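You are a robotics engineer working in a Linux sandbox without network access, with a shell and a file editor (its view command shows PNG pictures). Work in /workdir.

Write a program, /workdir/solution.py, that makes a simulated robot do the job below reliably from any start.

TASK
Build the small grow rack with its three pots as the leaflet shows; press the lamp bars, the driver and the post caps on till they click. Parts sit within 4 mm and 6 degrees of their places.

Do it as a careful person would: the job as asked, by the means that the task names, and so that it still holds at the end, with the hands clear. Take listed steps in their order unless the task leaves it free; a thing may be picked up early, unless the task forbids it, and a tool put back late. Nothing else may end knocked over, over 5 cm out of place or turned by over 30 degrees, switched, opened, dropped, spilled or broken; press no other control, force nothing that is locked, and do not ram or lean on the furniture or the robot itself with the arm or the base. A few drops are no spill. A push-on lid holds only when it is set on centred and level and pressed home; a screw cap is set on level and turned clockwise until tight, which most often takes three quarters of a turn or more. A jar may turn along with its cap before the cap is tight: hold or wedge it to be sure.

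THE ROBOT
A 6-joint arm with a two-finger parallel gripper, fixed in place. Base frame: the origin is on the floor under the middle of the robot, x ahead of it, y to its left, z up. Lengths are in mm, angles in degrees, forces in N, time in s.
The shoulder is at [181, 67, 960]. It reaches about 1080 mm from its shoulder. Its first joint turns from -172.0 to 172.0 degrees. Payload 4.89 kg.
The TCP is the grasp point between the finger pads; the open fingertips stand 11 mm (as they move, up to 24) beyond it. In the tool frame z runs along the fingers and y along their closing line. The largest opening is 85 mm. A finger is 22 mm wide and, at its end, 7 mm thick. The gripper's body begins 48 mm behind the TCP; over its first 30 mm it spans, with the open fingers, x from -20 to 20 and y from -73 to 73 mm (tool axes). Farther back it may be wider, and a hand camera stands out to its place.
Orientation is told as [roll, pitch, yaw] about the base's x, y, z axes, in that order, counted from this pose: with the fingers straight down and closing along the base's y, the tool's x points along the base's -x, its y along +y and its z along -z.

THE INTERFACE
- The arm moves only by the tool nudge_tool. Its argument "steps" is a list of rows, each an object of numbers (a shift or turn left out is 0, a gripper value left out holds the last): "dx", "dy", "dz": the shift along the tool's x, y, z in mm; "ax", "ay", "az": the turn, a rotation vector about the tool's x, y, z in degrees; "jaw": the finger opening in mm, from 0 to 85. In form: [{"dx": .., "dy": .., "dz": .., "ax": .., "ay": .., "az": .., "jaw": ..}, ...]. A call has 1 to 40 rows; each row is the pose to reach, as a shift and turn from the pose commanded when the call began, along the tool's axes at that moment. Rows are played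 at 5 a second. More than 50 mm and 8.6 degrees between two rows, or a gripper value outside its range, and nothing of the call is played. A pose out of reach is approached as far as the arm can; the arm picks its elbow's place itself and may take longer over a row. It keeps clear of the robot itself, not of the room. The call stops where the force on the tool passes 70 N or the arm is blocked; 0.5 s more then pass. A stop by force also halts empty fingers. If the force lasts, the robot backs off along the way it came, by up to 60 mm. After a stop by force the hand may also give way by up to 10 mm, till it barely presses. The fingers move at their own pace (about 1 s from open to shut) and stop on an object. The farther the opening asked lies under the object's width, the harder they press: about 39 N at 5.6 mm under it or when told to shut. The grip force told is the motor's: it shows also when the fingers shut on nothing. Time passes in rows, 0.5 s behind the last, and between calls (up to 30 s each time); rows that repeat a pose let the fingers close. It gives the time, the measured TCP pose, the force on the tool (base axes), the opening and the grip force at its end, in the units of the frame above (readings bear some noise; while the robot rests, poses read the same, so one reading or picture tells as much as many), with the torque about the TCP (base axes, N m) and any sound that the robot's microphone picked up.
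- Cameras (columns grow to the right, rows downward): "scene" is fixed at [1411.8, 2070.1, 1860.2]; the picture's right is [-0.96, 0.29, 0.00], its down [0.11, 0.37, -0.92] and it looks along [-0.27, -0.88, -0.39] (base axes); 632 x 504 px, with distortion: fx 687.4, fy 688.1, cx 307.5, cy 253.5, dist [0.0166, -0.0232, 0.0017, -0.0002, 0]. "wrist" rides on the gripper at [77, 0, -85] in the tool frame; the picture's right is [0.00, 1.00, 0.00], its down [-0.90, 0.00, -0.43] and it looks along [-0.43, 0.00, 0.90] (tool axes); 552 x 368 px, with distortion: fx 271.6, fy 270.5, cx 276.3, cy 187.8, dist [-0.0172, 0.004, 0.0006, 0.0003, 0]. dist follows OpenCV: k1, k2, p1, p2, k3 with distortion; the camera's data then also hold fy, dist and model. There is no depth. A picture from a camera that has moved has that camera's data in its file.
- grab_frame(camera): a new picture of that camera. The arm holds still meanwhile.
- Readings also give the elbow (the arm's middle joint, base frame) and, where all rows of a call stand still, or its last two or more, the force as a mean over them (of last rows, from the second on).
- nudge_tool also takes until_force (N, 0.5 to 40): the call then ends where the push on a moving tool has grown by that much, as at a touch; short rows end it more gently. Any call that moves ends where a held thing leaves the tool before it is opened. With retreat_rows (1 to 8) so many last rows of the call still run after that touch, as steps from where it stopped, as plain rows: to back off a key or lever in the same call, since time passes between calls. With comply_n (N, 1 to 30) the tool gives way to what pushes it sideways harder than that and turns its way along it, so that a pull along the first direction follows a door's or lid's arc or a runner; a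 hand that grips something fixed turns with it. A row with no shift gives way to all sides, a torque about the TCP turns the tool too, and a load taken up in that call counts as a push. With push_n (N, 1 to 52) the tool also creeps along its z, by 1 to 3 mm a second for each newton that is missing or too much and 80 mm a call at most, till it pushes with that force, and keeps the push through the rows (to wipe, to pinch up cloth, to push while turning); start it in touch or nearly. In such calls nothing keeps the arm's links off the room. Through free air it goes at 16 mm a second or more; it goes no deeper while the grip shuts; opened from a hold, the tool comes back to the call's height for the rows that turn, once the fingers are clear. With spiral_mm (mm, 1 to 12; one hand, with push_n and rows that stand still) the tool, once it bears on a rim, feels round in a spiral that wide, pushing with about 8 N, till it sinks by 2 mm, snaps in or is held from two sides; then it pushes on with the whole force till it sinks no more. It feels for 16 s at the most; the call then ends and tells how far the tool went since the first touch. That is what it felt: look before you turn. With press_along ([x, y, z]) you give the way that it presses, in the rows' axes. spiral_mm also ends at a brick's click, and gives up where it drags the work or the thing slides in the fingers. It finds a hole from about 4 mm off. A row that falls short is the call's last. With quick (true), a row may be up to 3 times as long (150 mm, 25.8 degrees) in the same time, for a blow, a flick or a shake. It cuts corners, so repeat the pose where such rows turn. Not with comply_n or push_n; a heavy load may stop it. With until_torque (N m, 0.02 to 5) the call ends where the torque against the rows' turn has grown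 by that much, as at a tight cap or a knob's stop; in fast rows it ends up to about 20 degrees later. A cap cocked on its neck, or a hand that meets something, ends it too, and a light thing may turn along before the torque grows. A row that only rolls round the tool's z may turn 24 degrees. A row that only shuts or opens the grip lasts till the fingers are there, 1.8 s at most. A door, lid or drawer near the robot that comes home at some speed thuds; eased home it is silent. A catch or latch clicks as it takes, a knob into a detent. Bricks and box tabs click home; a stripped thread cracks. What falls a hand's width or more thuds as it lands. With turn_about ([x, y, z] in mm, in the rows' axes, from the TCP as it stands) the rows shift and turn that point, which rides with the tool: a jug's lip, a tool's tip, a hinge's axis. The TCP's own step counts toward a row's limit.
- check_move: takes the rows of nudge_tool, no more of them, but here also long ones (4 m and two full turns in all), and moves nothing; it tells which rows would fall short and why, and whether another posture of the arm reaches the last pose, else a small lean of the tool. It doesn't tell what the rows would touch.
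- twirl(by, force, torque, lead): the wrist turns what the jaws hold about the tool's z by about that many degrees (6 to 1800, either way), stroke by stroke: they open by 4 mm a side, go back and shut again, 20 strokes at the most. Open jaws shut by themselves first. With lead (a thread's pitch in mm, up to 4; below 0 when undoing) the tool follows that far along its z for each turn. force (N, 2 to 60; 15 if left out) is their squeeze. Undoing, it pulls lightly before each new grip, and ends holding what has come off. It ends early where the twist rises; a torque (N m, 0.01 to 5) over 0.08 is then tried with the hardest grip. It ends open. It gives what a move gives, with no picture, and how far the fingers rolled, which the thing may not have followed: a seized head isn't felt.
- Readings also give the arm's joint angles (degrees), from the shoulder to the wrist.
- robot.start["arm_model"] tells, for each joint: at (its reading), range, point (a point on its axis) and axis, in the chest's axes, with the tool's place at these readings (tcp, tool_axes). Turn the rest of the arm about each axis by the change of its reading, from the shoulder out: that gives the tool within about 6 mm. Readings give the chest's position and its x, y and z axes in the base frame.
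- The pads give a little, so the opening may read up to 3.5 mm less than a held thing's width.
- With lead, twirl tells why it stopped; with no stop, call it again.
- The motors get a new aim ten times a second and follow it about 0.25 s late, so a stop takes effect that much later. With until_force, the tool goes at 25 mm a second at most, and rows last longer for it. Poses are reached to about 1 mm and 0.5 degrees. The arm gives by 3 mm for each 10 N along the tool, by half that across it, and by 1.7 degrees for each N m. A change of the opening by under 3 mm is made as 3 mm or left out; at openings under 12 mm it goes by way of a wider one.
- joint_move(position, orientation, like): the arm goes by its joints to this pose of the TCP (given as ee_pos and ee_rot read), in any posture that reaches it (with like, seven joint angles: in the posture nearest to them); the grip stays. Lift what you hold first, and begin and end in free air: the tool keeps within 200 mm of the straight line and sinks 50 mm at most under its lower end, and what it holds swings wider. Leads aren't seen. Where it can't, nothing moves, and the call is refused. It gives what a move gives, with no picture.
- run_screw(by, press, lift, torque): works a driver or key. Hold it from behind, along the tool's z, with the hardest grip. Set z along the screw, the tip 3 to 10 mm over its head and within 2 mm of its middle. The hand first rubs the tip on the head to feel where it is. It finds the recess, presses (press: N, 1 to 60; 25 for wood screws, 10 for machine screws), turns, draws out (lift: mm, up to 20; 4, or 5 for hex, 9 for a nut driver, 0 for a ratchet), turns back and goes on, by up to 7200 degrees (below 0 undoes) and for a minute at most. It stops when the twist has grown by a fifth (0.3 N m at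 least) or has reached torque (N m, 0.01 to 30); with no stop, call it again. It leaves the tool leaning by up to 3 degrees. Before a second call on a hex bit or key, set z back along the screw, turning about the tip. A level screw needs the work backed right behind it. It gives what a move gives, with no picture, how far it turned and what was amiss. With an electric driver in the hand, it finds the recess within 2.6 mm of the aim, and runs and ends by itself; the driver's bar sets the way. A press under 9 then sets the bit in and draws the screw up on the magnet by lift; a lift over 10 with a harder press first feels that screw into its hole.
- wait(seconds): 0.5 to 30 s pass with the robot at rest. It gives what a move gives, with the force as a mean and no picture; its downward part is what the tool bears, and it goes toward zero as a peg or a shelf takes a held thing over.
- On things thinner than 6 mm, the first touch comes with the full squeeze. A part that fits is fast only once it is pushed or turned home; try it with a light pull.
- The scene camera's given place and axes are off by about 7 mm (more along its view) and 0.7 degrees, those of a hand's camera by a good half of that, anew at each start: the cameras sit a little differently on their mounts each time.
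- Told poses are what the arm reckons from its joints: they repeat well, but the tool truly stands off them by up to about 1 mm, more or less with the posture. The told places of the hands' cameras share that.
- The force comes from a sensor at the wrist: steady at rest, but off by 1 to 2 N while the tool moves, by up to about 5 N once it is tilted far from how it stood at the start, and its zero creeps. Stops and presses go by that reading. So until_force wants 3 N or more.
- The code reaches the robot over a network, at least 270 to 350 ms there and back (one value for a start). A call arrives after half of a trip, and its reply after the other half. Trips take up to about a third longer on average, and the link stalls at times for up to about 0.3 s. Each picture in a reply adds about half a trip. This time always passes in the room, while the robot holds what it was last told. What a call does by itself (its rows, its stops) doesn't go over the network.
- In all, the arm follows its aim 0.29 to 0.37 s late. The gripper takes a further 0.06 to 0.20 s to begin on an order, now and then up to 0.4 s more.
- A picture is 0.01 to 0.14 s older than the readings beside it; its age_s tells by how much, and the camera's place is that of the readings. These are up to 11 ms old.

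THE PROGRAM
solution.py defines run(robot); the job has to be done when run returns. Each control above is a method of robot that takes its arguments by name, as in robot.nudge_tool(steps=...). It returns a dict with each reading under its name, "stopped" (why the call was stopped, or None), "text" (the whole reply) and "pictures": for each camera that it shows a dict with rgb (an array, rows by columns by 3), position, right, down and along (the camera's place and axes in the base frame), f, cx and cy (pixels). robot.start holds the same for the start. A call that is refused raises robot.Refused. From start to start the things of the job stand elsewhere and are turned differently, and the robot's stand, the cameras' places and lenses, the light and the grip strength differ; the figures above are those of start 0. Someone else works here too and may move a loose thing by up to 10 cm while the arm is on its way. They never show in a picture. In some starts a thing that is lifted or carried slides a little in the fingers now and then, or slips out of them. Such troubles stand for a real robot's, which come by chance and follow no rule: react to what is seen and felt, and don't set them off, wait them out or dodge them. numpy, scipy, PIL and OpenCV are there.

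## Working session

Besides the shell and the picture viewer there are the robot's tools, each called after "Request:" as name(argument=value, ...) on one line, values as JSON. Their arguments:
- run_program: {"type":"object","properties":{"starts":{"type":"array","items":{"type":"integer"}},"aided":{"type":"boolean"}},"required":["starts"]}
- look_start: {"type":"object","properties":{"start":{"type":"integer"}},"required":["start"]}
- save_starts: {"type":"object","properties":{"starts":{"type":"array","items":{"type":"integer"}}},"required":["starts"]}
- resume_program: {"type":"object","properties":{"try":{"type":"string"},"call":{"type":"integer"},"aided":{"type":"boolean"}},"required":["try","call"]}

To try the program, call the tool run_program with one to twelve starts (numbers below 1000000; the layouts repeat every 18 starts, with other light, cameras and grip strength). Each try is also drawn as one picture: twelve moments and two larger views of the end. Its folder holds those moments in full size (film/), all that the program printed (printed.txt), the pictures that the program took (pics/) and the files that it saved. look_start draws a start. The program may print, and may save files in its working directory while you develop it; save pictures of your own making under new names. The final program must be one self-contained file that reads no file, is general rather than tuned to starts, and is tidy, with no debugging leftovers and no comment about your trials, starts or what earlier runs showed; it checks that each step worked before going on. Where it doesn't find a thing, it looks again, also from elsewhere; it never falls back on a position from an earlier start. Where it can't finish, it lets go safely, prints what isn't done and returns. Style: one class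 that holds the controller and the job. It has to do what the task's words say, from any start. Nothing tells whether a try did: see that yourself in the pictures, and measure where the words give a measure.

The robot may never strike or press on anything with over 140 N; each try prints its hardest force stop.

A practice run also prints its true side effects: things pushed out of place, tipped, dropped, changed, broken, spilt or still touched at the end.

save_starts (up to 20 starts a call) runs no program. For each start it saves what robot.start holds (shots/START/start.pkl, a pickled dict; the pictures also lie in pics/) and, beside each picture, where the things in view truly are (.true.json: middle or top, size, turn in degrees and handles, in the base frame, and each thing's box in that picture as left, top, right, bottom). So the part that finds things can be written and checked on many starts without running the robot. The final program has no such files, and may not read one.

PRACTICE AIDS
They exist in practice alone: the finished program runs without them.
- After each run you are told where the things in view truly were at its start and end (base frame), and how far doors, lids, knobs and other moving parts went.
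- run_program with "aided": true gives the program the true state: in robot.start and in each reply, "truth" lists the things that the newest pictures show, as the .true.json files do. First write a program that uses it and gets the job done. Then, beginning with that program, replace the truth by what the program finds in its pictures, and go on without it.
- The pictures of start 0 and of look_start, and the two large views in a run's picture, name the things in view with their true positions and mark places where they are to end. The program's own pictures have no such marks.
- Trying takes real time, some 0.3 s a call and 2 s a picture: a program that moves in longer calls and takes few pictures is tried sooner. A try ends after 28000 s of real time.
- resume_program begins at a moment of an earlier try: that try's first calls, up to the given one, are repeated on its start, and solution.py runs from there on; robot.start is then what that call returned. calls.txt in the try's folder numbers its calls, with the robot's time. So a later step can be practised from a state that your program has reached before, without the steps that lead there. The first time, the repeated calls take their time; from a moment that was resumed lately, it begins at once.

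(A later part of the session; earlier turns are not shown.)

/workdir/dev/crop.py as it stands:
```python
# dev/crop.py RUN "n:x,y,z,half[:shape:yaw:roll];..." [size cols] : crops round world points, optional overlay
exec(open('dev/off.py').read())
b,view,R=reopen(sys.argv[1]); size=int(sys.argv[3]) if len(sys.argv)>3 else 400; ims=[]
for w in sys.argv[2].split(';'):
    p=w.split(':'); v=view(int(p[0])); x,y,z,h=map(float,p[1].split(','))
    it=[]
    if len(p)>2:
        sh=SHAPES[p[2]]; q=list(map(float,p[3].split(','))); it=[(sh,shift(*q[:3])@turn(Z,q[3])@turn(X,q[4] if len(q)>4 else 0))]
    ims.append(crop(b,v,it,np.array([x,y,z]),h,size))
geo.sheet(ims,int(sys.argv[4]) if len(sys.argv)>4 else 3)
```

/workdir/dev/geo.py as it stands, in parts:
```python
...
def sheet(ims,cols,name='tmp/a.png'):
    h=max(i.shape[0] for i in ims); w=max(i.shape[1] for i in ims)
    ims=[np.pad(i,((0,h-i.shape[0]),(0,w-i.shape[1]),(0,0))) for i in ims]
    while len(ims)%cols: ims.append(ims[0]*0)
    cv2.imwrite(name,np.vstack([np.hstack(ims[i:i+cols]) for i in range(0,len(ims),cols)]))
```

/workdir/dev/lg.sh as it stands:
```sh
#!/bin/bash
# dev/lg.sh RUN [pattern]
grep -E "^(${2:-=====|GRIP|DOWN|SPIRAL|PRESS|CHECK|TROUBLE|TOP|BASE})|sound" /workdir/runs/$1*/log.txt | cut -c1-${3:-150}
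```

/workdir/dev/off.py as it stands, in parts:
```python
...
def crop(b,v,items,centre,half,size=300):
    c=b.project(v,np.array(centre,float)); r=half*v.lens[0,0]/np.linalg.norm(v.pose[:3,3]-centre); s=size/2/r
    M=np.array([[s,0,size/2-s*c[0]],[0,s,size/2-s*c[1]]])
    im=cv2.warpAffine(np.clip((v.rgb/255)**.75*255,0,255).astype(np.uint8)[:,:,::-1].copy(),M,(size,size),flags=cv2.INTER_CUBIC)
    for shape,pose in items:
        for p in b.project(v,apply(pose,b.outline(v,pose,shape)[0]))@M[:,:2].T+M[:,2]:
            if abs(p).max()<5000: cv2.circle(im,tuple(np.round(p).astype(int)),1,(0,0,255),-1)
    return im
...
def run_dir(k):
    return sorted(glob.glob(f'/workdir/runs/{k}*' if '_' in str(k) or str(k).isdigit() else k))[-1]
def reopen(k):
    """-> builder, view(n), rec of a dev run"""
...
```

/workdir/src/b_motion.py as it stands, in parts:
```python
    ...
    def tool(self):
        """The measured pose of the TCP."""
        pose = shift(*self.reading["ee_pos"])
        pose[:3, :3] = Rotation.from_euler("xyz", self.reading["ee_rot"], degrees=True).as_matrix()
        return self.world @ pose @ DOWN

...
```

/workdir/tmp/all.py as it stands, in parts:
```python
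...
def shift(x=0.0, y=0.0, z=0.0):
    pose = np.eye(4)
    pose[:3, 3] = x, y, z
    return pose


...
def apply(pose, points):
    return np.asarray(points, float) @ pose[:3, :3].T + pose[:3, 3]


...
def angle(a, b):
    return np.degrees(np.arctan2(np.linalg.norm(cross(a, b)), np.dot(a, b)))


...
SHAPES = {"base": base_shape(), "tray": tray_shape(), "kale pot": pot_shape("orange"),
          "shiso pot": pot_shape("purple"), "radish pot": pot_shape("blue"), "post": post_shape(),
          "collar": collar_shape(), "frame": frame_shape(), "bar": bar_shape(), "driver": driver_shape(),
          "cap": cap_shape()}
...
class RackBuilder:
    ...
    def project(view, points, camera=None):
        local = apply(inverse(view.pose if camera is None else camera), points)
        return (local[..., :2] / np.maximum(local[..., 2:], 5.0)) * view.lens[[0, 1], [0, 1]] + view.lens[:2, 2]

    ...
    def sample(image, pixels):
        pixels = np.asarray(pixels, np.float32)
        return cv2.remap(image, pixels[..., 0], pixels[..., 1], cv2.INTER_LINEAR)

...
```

```bash
cd /workdir; echo S35; head -8 runs/029_start35/log.txt | cut -c1-210; for s in 20 23; do echo S$s; dev/lg.sh 029_start$s "INSPECT bar|PUT bar|ORIENT|GRIP bar" 200 | grep -B1 -A1 -E "INSPECT bar|PUT" | sed -n 4,17p | sed -E 's/\[[^]|]*\|([^]]*)\]( [-0-9])/<\1>\2/g'; done; echo S36; grep "^parts" runs/029_start36/log.txt | head -3| grep -oE "collar [^]]*]" | tr '\n' ' '; grep -B2 "TROUBLE the collar" runs/029_start36/log.txt | grep cand | cut -c1-250; echo S34;  dev/lg.sh 029_start34 "INSPECT tray|GRIP tray|DOWN2? tray|CHECK tray" 130
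```

```text
S35
  #1 t1.8 n5  [479.5 21.2 1042.8|-0.2 -21.7 2.8] w 85.1 g 0.0 F [-0.6  0.3 -0.3]
  #2 pic
  #3 t4.2 n5  [443.1 184.5 1043.1|0.1 -21.5 22.5] w 85.1 g 0.1 F [-0.7  0.1 -0.6]
  #4 pic
  #5 t6.5 n5  [354.1 324.1 1043.4|-0.0 -21.5 42.5] w 85.1 g 0.2 F [-0.3  0.3 -0.5]
  #6 pic
  #7 t8.7 n6  [290.0 373.9 1044.0|0.8 -24.8 52.0] w 85.1 g 0.0 F [-0.4  0.3 -0.6] out of reach, approached as far as the arm can: row 3 (row 3: the arm would meet the robot's body; short by 19.0 mm and 3.0 degr
TROUBLE the arm fell short of a pose
S20
--
ORIENT <-90.0 -0.1 4.7> 0.71 0.56 0.8 <11.3 -0.1 4.6> 0.52 -0.13 0.5 <89.9 -0.1 4.7> 0.71 0.63 0.81 <178.7 0.0 4.6> 0.41 -0.55 0.2
INSPECT bar [-34.8 -248.3 1.7|89.9 -0.1 4.7]
GRIP bar [-0.01 -0.35 -0.58] [-0.14  1.1   0.07] [0.89 0.79 0.79 0.8 ]
GRIP bar [-0.01 -0.43  0.84] [-0.18  0.16  0.14] [0.67 0.56 0.56 0.58]
PUT bar [-250.0 -195.1 9.4|40.0 0.0 180.0] [-250.2 -194.9 9.7|40.2 -0.0 -179.8]
ORIENT <91.1 -0.1 -0.3> 0.91 0.79 1.03 <-177.1 -0.3 -0.3> 0.73 -0.27 0.49 <-88.9 -0.1 -0.3> 0.91 0.79 1.02 [-248.3 -179.9 -1.0|13.0 -2.7 -1.3] 
ORIENT <91.2 -0.1 -0.3> 0.9 0.41 0.97 <-167.0 -0.0 -0.3> 0.79 -0.77 0.67 <-88.8 -0.1 -0.3> 0.9 0.59 0.99 <-8.2 -0.1 -0.3> 0.59 
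INSPECT bar [-248.9 -190.9 9.6|-88.8 -0.1 -0.3]
GRIP bar [ 0.01 -0.54 -1.91] [-0.21  1.52 -0.07] [0.98 0.84 0.84 0.84]
GRIP bar [-0.01 -0.5   1.69] [-0.26  0.25  0.13] [0.66 0.6  0.61 0.61]
PUT bar [-285.1 -100.0 9.4|40.0 0.0 90.0] [-285.3 -99.3 9.2|40.0 -0.2 89.9]
ORIENT <89.1 -0.0 90.2> 0.88 0.65 0.98 <168.7 -0.1 90.2> 0.5 -0.22 0.45 <-90.9 -0.0 90.2> 0.88 0.55 0.97 <-0.0 0.0 90.1> 0.54 0.04 
ORIENT <88.8 -0.1 90.2> 0.9 0.61 0.99 <164.6 -0.1 90.2> 0.59 -0.43 0.53 <-91.1 -0.1 90.2> 0.9 0.42 0.96 <9.6 -0.1 90.2> 0.63 0.26 0
S23
--
ORIENT <89.7 0.0 1.4> 0.74 0.57 0.83 <-179.0 -0.1 1.1> 0.39 -0.03 0.38 <-90.2 0.0 1.4> 0.75 0.49 0.82 <-0.0 0.0 1.1> 0.51 -0.49 0.42
INSPECT bar [86.8 -247.7 1.3|89.7 0.0 1.4]
GRIP bar [-0.01  0.08 -1.95] [0.09 0.76 0.04] [0.89 0.81 0.79 0.75]
GRIP bar [ 0.08 -0.95  2.61] [ 5.86 -0.51  0.11] [0.62 0.57 0.55 0.64]
PUT bar [255.5 -102.6 9.4|40.0 0.0 120.0] [255.9 -102.4 9.4|40.0 -0.0 119.9]
ORIENT <88.0 -0.0 118.3> 0.89 0.69 1.0 <172.8 -0.6 118.4> 0.63 0.07 0.54 <-92.0 -0.0 118.3> 0.89 0.8 1.01 <15.9 -0.1 118.4> 0.6 0.06 0
ORIENT <-91.8 -0.1 118.3> 0.89 0.61 0.97 <11.0 -0.1 118.3> 0.66 0.07 0.67 <88.2 -0.1 118.3> 0.89 0.67 0.98 <-170.3 -0.0 118.2> 0.57 -0
INSPECT bar [255.7 -101.0 9.0|88.2 -0.1 118.3]
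GRIP bar [ 0.02  0.08 -2.59] [ 0.06  1.21 -0.17] [0.93 0.83 0.81 0.72]
GRIP bar [0.01 0.   0.74] [ 0.03 -0.28 -0.06] [0.64 0.57 0.62 0.63]
PUT bar [255.5 -102.6 9.4|40.0 0.0 120.0] [255.9 -102.6 9.7|40.0 -0.0 120.0]
ORIENT <88.6 -0.0 119.8> 0.88 0.7 0.98 <166.9 -0.1 119.8> 0.51 0.07 0.41 <-91.5 -0.0 119.8> 0.88 0.78 1.0 <14.9 0.1 119.6> 0.58 0.06 
ORIENT <-91.6 -0.1 119.8> 0.87 0.6 0.96 <11.0 -0.1 119.8> 0.63 0.03 0.64 <88.4 -0.1 119.8> 0.87 0.68 0.97 <-174.6 -0.2 119.9> 0.55 -0.
S36
collar [197.3 -51.2 -0.2|6.9 -2.0 -0.2] collar [313.9 -73.6 -0.5|4.8 -4.4 -0.4] collar [208.6 -119.9 -0.7|2.9 -2.1 -0.6] collar [220.3 -223.5 -1.1|0.5 2.7 0.1] collar [135.4 62.4 143.1|0.1 0.4 90.1] collar [134.7 -62.3 143.3|-0.2 -0.1 90.1] collar [219.9 -223.4 -1.0|-0.2 -0.0 0.7] collar [313.9 -73.6 -0.7|5.2 -5.0 -0.1] collar [135.4 62.4 143.1|0.1 0.4 90.1] collar [134.7 -62.3 143.3|-0.2 -0.1 90.1] collar [314.0 -73.6 -1.0|4.2 -4.7 -0.6] collar [220.3 -223.5 -1.1|-1.3 -2.2 0.2] candidates [219.9 -222.8 -1.8|-0.5 3.1 -0.7] 0.45 [219.9 -222.8 -1.9|-0.5 3.3 -0.6] 0.45 [219.9 -222.8 -1.9|-0.6 3.3 -0.7] 0.44
candidates [220.0 -222.8 -0.0|0.3 -0.9 0.3] 0.49 [219.9 -222.8 -1.0|-0.3 2.5 1.2] 0.43 [219.6 -222.5 -0.5|10.2 -2.7 60.2] 0.37
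candidates [219.9 -223.1 -0.3|-1.0 -0.7 0.5] 0.45 [220.4 -222.8 7.8|29.5 8.7 -87.5] 0.17
S34
INSPECT tray [456.3 19.3 -1.7|1.3 -2.9 153.4]
GRIP tray [ 0.18  0.12 -0.28] [ 2.38  1.   -0.05] [0.9  0.79 0.22 0.19]
GRIP tray [-0.06 -0.15  0.54] [ 2.44 -0.33  0.14] [0.99 0.87 0.81 0.23]
DOWN tray [0.6 -0.5 3.0|-0.2 -0.3 0.1]
GRIP tray [-0.05 -0.17  0.54] [ 2.68 -0.28  0.12] [1.   0.88 0.81 0.24 0.68 0.42]
DOWN tray [-0.4 -0.2 3.1|-0.1 -0.3 0.2]
GRIP tray [-0.05 -0.17  0.55] [ 2.67 -0.29  0.12] [0.99 0.88 0.81 0.23 0.68 0.44]
DOWN tray [0.7 -1.5 3.2|0.1 -0.3 -0.2]
GRIP tray [-0.06 -0.14  0.47] [ 2.56 -0.33  0.13] [1.   0.88 0.81 0.23 0.68 0.39]
DOWN tray [0.1 1.7 3.3|0.1 -0.2 -0.2]
GRIP tray [-0.06 -0.11  0.34] [ 2.46 -0.34  0.13] [1.   0.87 0.81 0.22 0.69 0.4 ]
DOWN tray [-1.5 0.1 4.6|-0.1 0.3 -0.0]
GRIP tray [-0.03 -0.18  0.56] [ 2.73 -0.16  0.12] [1.   0.87 0.82 0.24 0.69 0.43]
DOWN tray [1.7 -0.7 5.3|0.1 -0.5 0.2]
GRIP tray [-0.   -0.46  1.36] [ 3.53 -0.02  0.16] [0.86 0.71 0.79 0.21]
INSPECT tray [456.3 18.6 -2.1|0.7 -3.0 153.4]
GRIP tray [ 0.16  0.06 -0.14] [1.97 0.91 0.07] [0.84 0.8  0.22 0.2 ]
GRIP tray [-0.04  0.34 -0.93] [ 1.09 -0.23  0.09] [0.99 0.81 0.22 0.24]
DOWN tray [0.3 -0.2 1.1|0.0 -0.3 0.0]
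CHECK tray [0.0 0.0 24.0|0.0 0.0 180.0] [-0.3 -0.1 23.2|-0.0 0.0 -179.7] 0.92 [-0.3 0.1 22.6|-0.8 0.4 -179.8] 0.94
```

```bash
cd /workdir; export OMP_NUM_THREADS=1; grep -B9 -A5 -m1 "PUT bar" runs/029_start23/log.txt | cut -c1-140; N=$(grep -B32 -m1 "PUT bar" runs/029_start23/log.txt | grep -o "#[0-9]* pic" | tr -d '#pic ' | tail -5); echo $N; python3 - $N <<'E'
exec(open('dev/off.py').read())
b,view,R=reopen('029_start23'); ims=[]
ns=list(map(int,sys.argv[1:]))
for n in ns[:2]: ims.append(crop(b,view(n),[],np.array([86,-247,2.]),40,300))
for n in ns[3:]:
    v=view(n); ims.append(crop(b,v,[(SHAPES['bar'],v.tool@v.held[1])],apply(v.tool,[25,0,25]),45,300))
geo.sheet(ims,4)
E
```

```text
  #372 t942.1 n2  [86.7 -255.8 28.4|-0.2 0.1 1.5] w 16.0 g 33.8 F [-0.1 -0.  -0.2]
  #373 t943.9 n4  [86.5 -255.8 48.3|-0.2 0.1 1.5] w 16.0 g 33.9 F [-0.9  0.2 -1.4]
  #374 pic
GRIP bar [-0.01  0.08 -1.95] [0.09 0.76 0.04] [0.89 0.81 0.79 0.75]
  #375 t951.4 n29  [244.0 -110.1 61.6|-50.0 -0.5 120.5] w 16.0 g 33.9 F [-1.1 -0.4 -0.8]
  #376 pic
GRIP bar [ 0.08 -0.95  2.61] [ 5.86 -0.51  0.11] [0.62 0.57 0.55 0.64]
  #377 t953.8 n3  [242.5 -110.2 47.6|-44.1 0.3 119.6] w 16.0 g 33.8 F [-1.1  0.1 -0.4]
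  #378 t956.7 n9 {'until_force': 4} [242.4 -110.2 35.6|-44.1 0.4 119.6] w 16.0 g 33.8 F [-1.  -0.3 -0.9]
PUT bar [255.5 -102.6 9.4|40.0 0.0 120.0] [255.9 -102.4 9.4|40.0 -0.0 119.9]
  #379 t958.3 n2  [242.4 -110.2 35.6|-44.1 0.3 119.6] w 21.8 g 0.1 F [-0.9 -0.1  0.2]
  #380 t960.1 n4  [231.6 -116.6 48.4|-44.1 0.3 119.6] w 21.8 g 0.1 F [-1.3 -0.1 -1. ]
  #381 t964.8 n18  [229.9 -120.9 144.6|0.1 -4.6 34.9] w 21.8 g 0.1 F [-0.6 -0.4 -0.3]
  #382 t967.0 n2  [230.0 -120.8 144.5|-0.0 -4.7 35.0] w 84.6 g 0.1 F [-0.6 -0.1 -0.2]
  #383 pic
365 367 370 374 376
```

View /workdir/tmp/a.png

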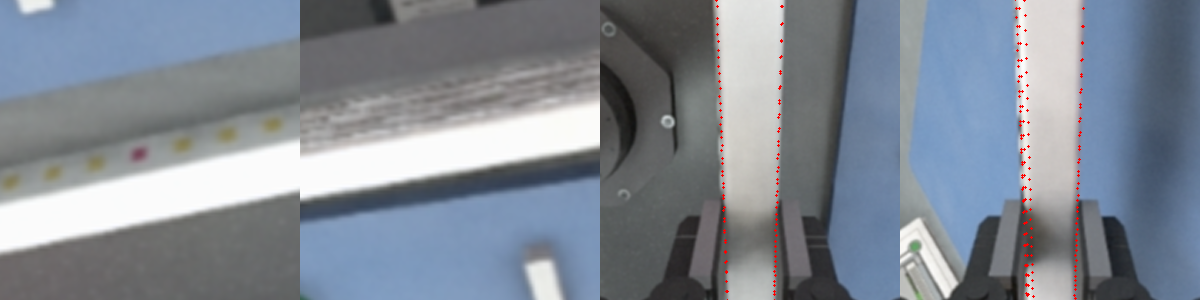

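```bash
cd /workdir; export OMP_NUM_THREADS=1; cat > dev/stats.py <<'E'
# dev/stats.py RUNGLOB... : seat heights, fits, press stages over dev runs
import sys,glob,re,collections,numpy as np
D=collections.defaultdict(list)
num=lambda s:[float(x) for x in re.findall(r'-?\d+\.?\d*',s)]
for g in sys.argv[1:]:
    for f in sorted(glob.glob(f'/workdir/runs/{g}*/log.txt')):
        name=None; L=open(f).read().splitlines(); n=0
        for i,l in enumerate(L):
            if l.startswith('====='): name=l.split()[1].replace('kale','pot').replace('shiso','pot').replace('radish','pot'); n=0
            if l.startswith('DOWN '):
                n+=1; D['down%d '%min(n,2)+name].append(num(l[l.index('['):])[2])
            if l.startswith('HOVER'): D['hover '+name].append(num(l)[-1])
            if l.startswith('CHECK'): q=num(l[l.index('['):]); D['check '+name].append(q[12]); D['off '+name].append(np.linalg.norm(np.subtract(q[6:9],q[:3])))
            if l.startswith('STAGE') and 'True' in l: D['click '+name].append(num(l)[0])
            if l.startswith('FINGER'): D['finger '+name].append(1)
            if l.startswith('INSPECT'):
                c=[x for x in L[max(0,i-14):i] if x.startswith('candidates')]
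                if c: D['inspect '+l.split()[1]].append(num(c[-1])[6])
for k in sorted(D): print(f'{k:16s} n{len(D[k]):4d}',np.percentile(D[k],[0,5,50,95,100]).round(2))
E
python3 dev/stats.py 025 027 028 029;  N=$(grep -B12 -m2 "TROUBLE the collar" runs/029_start36/log.txt | grep -o "#[0-9]* pic" | tr -d '#pic ' | tail -3); A=$(for n in $N; do echo "$n:220,-223,8,25:collar:220,-223,0,0"; done | paste -sd';'); python3 dev/crop.py 029_start36 "$A" 260 3
```

```text
Traceback (most recent call last):
  File "/workdir/dev/stats.py", line 12, in <module>
    if l.startswith('HOVER'): D['hover '+name].append(num(l)[-1])
                                ~~~~~~~~^~~~~
TypeError: can only concatenate str (not "NoneType") to str
```

View /workdir/tmp/a.png

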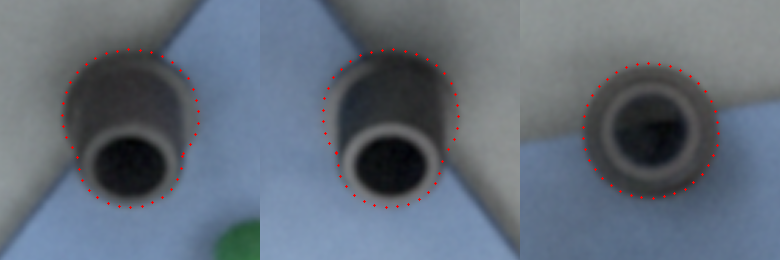

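```bash
cd /workdir; export OMP_NUM_THREADS=1; sed -i 's/name=None; L=/name="tidy"; L=/' dev/stats.py; python3 dev/stats.py 025 027 028 029
```

```text
check collar     n  86 [0.72 0.75 0.92 0.99 1.  ]
check frame      n  20 [0.84 0.84 0.87 0.9  0.9 ]
check post       n  88 [0.73 0.76 0.82 0.85 0.86]
check pot        n  67 [0.38 0.57 0.6  0.62 0.63]
check tray       n  22 [0.9  0.9  0.93 0.97 0.97]
click bar        n  38 [24. 24. 24. 38. 38.]
click cap        n  65 [14. 14. 24. 24. 24.]
click driver     n  18 [24. 24. 24. 24. 24.]
down1 bar        n  38 [ 1.2   1.3   2.    4.04 10.8 ]
down1 cap        n  66 [ 0.2   0.4   1.    1.58 13.2 ]
down1 collar     n  86 [-0.7  -0.3   0.4   1.18  2.2 ]
down1 driver     n  18 [0.5  0.67 1.35 2.   2.  ]
down1 frame      n  20 [-0.6  -0.5  -0.2   0.21  0.3 ]
down1 post       n  88 [-1.1 -0.8  0.1  0.8 12.5]
down1 pot        n  67 [-2.1  -0.37  0.6   1.71  7.8 ]
down1 tray       n  23 [-1.9 -1.9  0.2  1.5  3. ]
down2 bar        n   5 [1.8  2.22 6.1  8.72 9.3 ]
down2 cap        n   5 [13.1  13.12 13.3  13.38 13.4 ]
down2 post       n   1 [-0.7 -0.7 -0.7 -0.7 -0.7]
down2 tray       n   5 [3.1  3.12 3.3  5.16 5.3 ]
hover bar        n 111 [0.6  0.83 0.89 0.97 1.  ]
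hover cap        n  87 [0.53 0.91 0.98 1.   1.  ]
hover collar     n  88 [0.53 0.73 0.98 1.   1.  ]
hover driver     n  18 [0.7  0.73 0.92 0.97 1.  ]
hover frame      n  20 [0.51 0.53 0.67 0.85 0.87]
hover pot        n  67 [0.5  0.58 0.69 0.83 0.9 ]
hover tidy       n   5 [0.65 0.68 0.86 0.96 0.96]
hover tray       n  24 [0.   0.63 0.96 1.   1.  ]
inspect bar      n 111 [0.61 0.84 0.89 0.98 1.  ]
inspect cap      n 103 [0.67 0.81 0.95 0.98 1.  ]
inspect collar   n  86 [0.65 0.75 0.88 0.94 0.95]
inspect driver   n  18 [0.89 0.9  0.93 0.96 0.97]
inspect frame    n  20 [0.77 0.78 0.81 0.86 0.88]
inspect kale     n  23 [0.6  0.61 0.64 0.7  0.75]
inspect post     n  88 [0.71 0.78 0.9  0.96 0.98]
inspect radish   n  22 [0.59 0.6  0.7  0.76 0.76]
inspect shiso    n  22 [0.65 0.65 0.72 0.78 0.78]
inspect tray     n  24 [0.64 0.66 0.82 0.9  0.94]
off collar       n  86 [0.14 0.25 0.64 0.91 1.21]
off frame        n  20 [0.46 0.58 0.85 1.66 1.71]
off post         n  88 [0.41 0.49 0.83 1.37 1.65]
off pot          n  67 [0.1  0.36 0.92 1.77 2.38]
off tray         n  22 [0.33 0.42 1.03 1.64 2.05]
```

```bash
cd /workdir; export OMP_NUM_THREADS=1; for f in runs/02[5789]*/log.txt; do awk -v f=$f '/^=====/{if(bad)print f"\n"buf; buf="";bad=0;n=0} /^(GRIP|DOWN|STAGE|PRESS|FINGER|CHECK|TROUBLE)/{buf=buf substr($0,1,105)"\n"} /^DOWN2? (bar|post|[a-z]* pot)/{n++; if(n>1)bad=1}' $f; done | sed 's/  */ /g' | head -60
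```

```text
runs/025_start0/log.txt
GRIP shiso pot [-0.06 0.19 -1.01] [ 0.06 1.16 -0. ] [0.62 0.21 0.2 0.02 0.07]
GRIP shiso pot [-0.11 0.03 -1.04] [ 0.05 1.05 -0. ] [0.57 0.38 0.4 0.08 0.04]
DOWN shiso pot [-0.5 -0.1 7.8|-0.0 0.1 0.2]
DOWN2 shiso pot [0.0 -0.6 2.6|-0.0 0.0 0.2]
CHECK shiso pot [-0.3 -0.4 27.5|-0.0 0.0 180.0] [1.4 -0.8 27.6|-0.0 0.0 179.9] 0.61 [-1.1 2.9 27.7|-4.6 -

runs/027_start2/log.txt
GRIP bar [ 0.01 0.47 -1.52] [ 0.2 1.16 -0.06] [0.92 0.81 0.81 0.77]
GRIP bar [ 0. -0.13 -1.79] [1.17 1.04 0. ] [0.8 0.68 0.67 0.67]
GRIP bar [-0.01 0.61 -0.66] [ 0.18 -0.11 -0.06] [1. 0.88 0.88 0.88]
GRIP bar [ 0.01 0.64 -0.46] [ 0.19 0.03 -0.01] [0.98 0.86 0.86 0.86]
DOWN bar [0.3 -0.9 4.3|-0.1 -0.6 0.1]
STAGE 14 6.21 False
STAGE 24 6.21 False
STAGE 38 6.01 False
PRESS bar [0.3 -0.8 4.0|-0.3 0.2 0.1] False
GRIP bar [-0.17 0.59 -0.67] [ 0.17 -1.2 0.15] [0.99 0.87 0.87 0.87 0.87 0.87]
DOWN bar [-0.3 -0.3 1.8|-0.6 0.5 -0.1]
STAGE 14 4.13 False
STAGE 24 2.63 True
PRESS bar [-0.3 -0.7 0.6|-0.5 0.5 -0.1] True

runs/029_start30/log.txt
GRIP post [-0.08 0.42 13.45] [ 0.02 -0.01 0. ] [0.64 0.57 0.5 0.49 0.64 0.66 0.59 0.51 0.51 0.5 0.48
GRIP post [0. 0.02 0.33] [ 0. -0. 0.] [0.68 0.51 0.53 0.48 0.65 0.63 0.52 0.48 0.57 0.54 0.48]
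DOWN post [0.3 -0.7 12.5|-0.1 -0.1 -0.3]
DOWN2 post [0.8 -0.3 12.4|-0.1 -0.2 -0.3]
GRIP post [1.000e-02 1.900e-01 1.356e+01] [0.07 0.02 0. ] [0.56 0.48 0.47 0.48 0.59 0.6 0.58 0.43 0.4 
DOWN post [-0.1 -0.3 -0.7|-0.1 0.1 0.2]
CHECK post [-135.4 -62.4 6.0|0.0 -0.0 89.9] [-135.4 -61.7 5.2|0.3 -0.2 89.9] 0.86 [-135.6 -61.6 5.3|0.4 -

runs/029_start30/log.txt
GRIP bar [-0. 1.54 -0.59] [ 0.47 -0.03 0.12] [0.97 0.58 0.67 0.7 ]
GRIP bar [0.15 1.29 1.35] [ 0.42 0.99 -0.07] [0.85 0.85 0.72 0.74]
DOWN bar [-0.4 0.4 10.8|0.1 0.4 -0.1]
GRIP bar [0.06 1.46 2.26] [0.49 0.4 0.06] [0.93 0.85 0.72 0.74 0.69 0.66]
DOWN bar [0.3 0.8 6.1|-0.1 0.9 0.1]
GRIP bar [0.13 1.46 2.24] [0.49 0.88 0.09] [0.96 0.68 0.73 0.75 0.71 0.66]
DOWN bar [0.3 2.6 6.4|-0.3 0.5 0.1]
GRIP bar [0.17 1.45 2.14] [0.49 1.19 0.13] [0.97 0.82 0.72 0.72 0.66 0.65]
DOWN bar [0.7 -2.0 9.3|-0.2 -0.6 0.0]
GRIP bar [0.24 1.47 1.93] [0.49 1.61 0.08] [0.9 0.68 0.71 0.73 0.66 0.68]
DOWN bar [2.4 0.3 3.9|0.0 -0.2 0.1]
STAGE 14 5.77 False
STAGE 24 4.87 True
PRESS bar [2.7 0.5 2.9|0.4 -0.2 0.1] True
```

```bash
cd /workdir; export OMP_NUM_THREADS=1; grep -B12 -A3 "DOWN bar \[-0.4 0.4 10.8" runs/029_start30/log.txt | cut -c1-140; N=$(grep -B9 -A4 "DOWN bar \[-0.4 0.4 10.8" runs/029_start30/log.txt | grep -o "#[0-9]* pic" | tr -d '#pic '); python3 - $N <<'E'
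exec(open('dev/off.py').read())
b,view,R=reopen('029_start30'); ims=[]
for n in map(int,sys.argv[1:]):
    v=view(n); ims.append(cv2.resize(v.raw.clip(0,255).astype(np.uint8)[:,150:400],None,fx=1.3,fy=1.3))
geo.sheet(ims,4)
E
```

```text
HOVER bar [0.2 -130.0 7.1|-0.0 -0.0 180.0] [-0.1 -130.5 7.2|-0.0 -0.0 180.0] 0.97
  #356 t879.0 n6 {'until_force': 6} [-0.0 -129.7 33.9|0.1 0.2 180.0] w 35.6 g 0.0 F [0.4 0.3 0.5]
  #357 t880.9 n2  [-0.0 -129.7 34.0|0.2 0.1 180.0] w 20.0 g 32.5 F [0.3 0.3 0.9]
  #358 t882.7 n4  [0.1 -130.5 54.4|0.1 0.1 180.0] w 20.0 g 32.3 F [ 0.3  0.1 -0.9]
  #359 pic
GRIP bar [-0.    1.54 -0.59] [ 0.47 -0.03  0.12] [0.97 0.58 0.67 0.7 ]
  #360 t892.7 n40  [-0.8 7.6 221.3|0.5 0.1 0.3] w 20.0 g 32.5 F [ 0.4  0.1 -0.6]
  #361 t894.1 n2  [-0.1 34.4 221.6|0.6 0.1 0.3] w 20.0 g 32.4 F [ 0.3  0.1 -0.8]
  #362 pic
GRIP bar [0.15 1.29 1.35] [ 0.42  0.99 -0.07] [0.85 0.85 0.72 0.74]
  #363 t896.3 n3  [-1.3 35.2 204.9|0.5 -0.9 -0.1] w 20.0 g 33.0 F [0.2 0.2 0. ]
  #364 t898.2 n13 {'until_force': 6} [-1.3 35.3 203.1|0.5 -0.5 -0.1] w 20.0 g 32.7 F [0.9 0.1 2. ] stopped in row 5: FORCE; 
DOWN bar [-0.4 0.4 10.8|0.1 0.4 -0.1]
  #365 t899.7 n2  [-1.2 35.2 205.8|0.5 -0.9 -0.1] w 20.0 g 32.9 F [ 0.5  0.2 -0.7]
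  #366 pic
GRIP bar [0.06 1.46 2.26] [0.49 0.4  0.06] [0.93 0.85 0.72 0.74 0.69 0.66]
```

View /workdir/tmp/a.png

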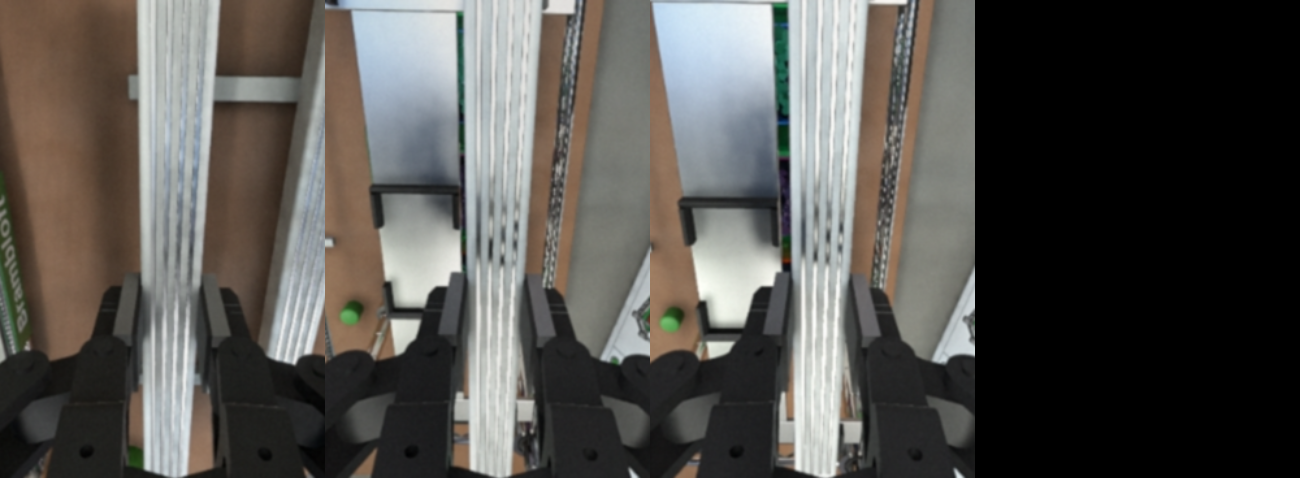

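```bash
cd /workdir; export OMP_NUM_THREADS=1; cat > tmp/v.py <<'E'
exec(open('dev/off.py').read())
import re
for run in ('029_start20','029_start23','028_start6','027_start2'):
    b,view,R=reopen(run); pics=[]; k=0
    for l in open(run_dir(run)+'/log.txt'):
        m=re.match(r'  #(\d+) pic',l)
        if m: pics.append(int(m[1]))
        if l.startswith('INSPECT bar'):
            q=[float(x) for x in re.findall(r'-?[\d.]+',l)]; pose=shift(*q[:3]); pose[:3,:3]=Rotation.from_euler('xyz',q[3:],degrees=True).as_matrix()
            k+=1; out=[]
            if k>4: break
            for n in pics[-(5 if abs(q[3])>60 else 3):]:
                v=view(n)
                for e,(z,nz) in enumerate(((0,-1),(16,1))):
                    c=apply(pose,z*Z); facing=np.cos(np.radians(angle(pose[:3,2]*nz,v.pose[:3,3]-c)))
                    if facing>0.35:
                        a,r=np.meshgrid(np.linspace(-85,85,101),np.linspace(-6.5,6.5,15)); px=b.project(v,apply(pose,np.dstack([a,r,0*a+z])))
                        seen=b.sample(v.free,px).min(0)>0.9; rgb=b.sample(v.rgb,px)[:,seen]
                        warm=((rgb[...,0]-rgb[...,2])/(rgb.max(2)+1)); along=np.percentile(np.ptp(warm,axis=1),90); val=rgb.max(2)
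                        w2=warm.max(0); out.append(f'{"BT"[e]}{np.percentile(w2,90)-np.percentile(w2,20):.2f}')
            print(run,np.round(q[3]),*out)
E
python3 tmp/v.py
```

```text
029_start20 0.0 T0.03 T0.02 T0.07
029_start20 90.0 T0.05 B0.38
029_start20 -89.0 T0.05 B0.47
029_start20 89.0 B0.27 T0.03 B0.44 T0.02
029_start23 0.0 T0.02 T0.01 T0.07
029_start23 90.0 B0.38 T0.03
029_start23 88.0 B0.33 T0.10 B0.42
029_start23 88.0 B0.31 T0.08 B0.42
028_start6 0.0 T0.02 T0.03 T0.06
028_start6 90.0 T0.03 B0.33
028_start6 0.0 T0.04 T0.03 T0.14
027_start2 0.0 T0.01 T0.02 T0.08
027_start2 90.0 T0.04 B0.41
027_start2 0.0 T0.01 T0.03 T0.05
```

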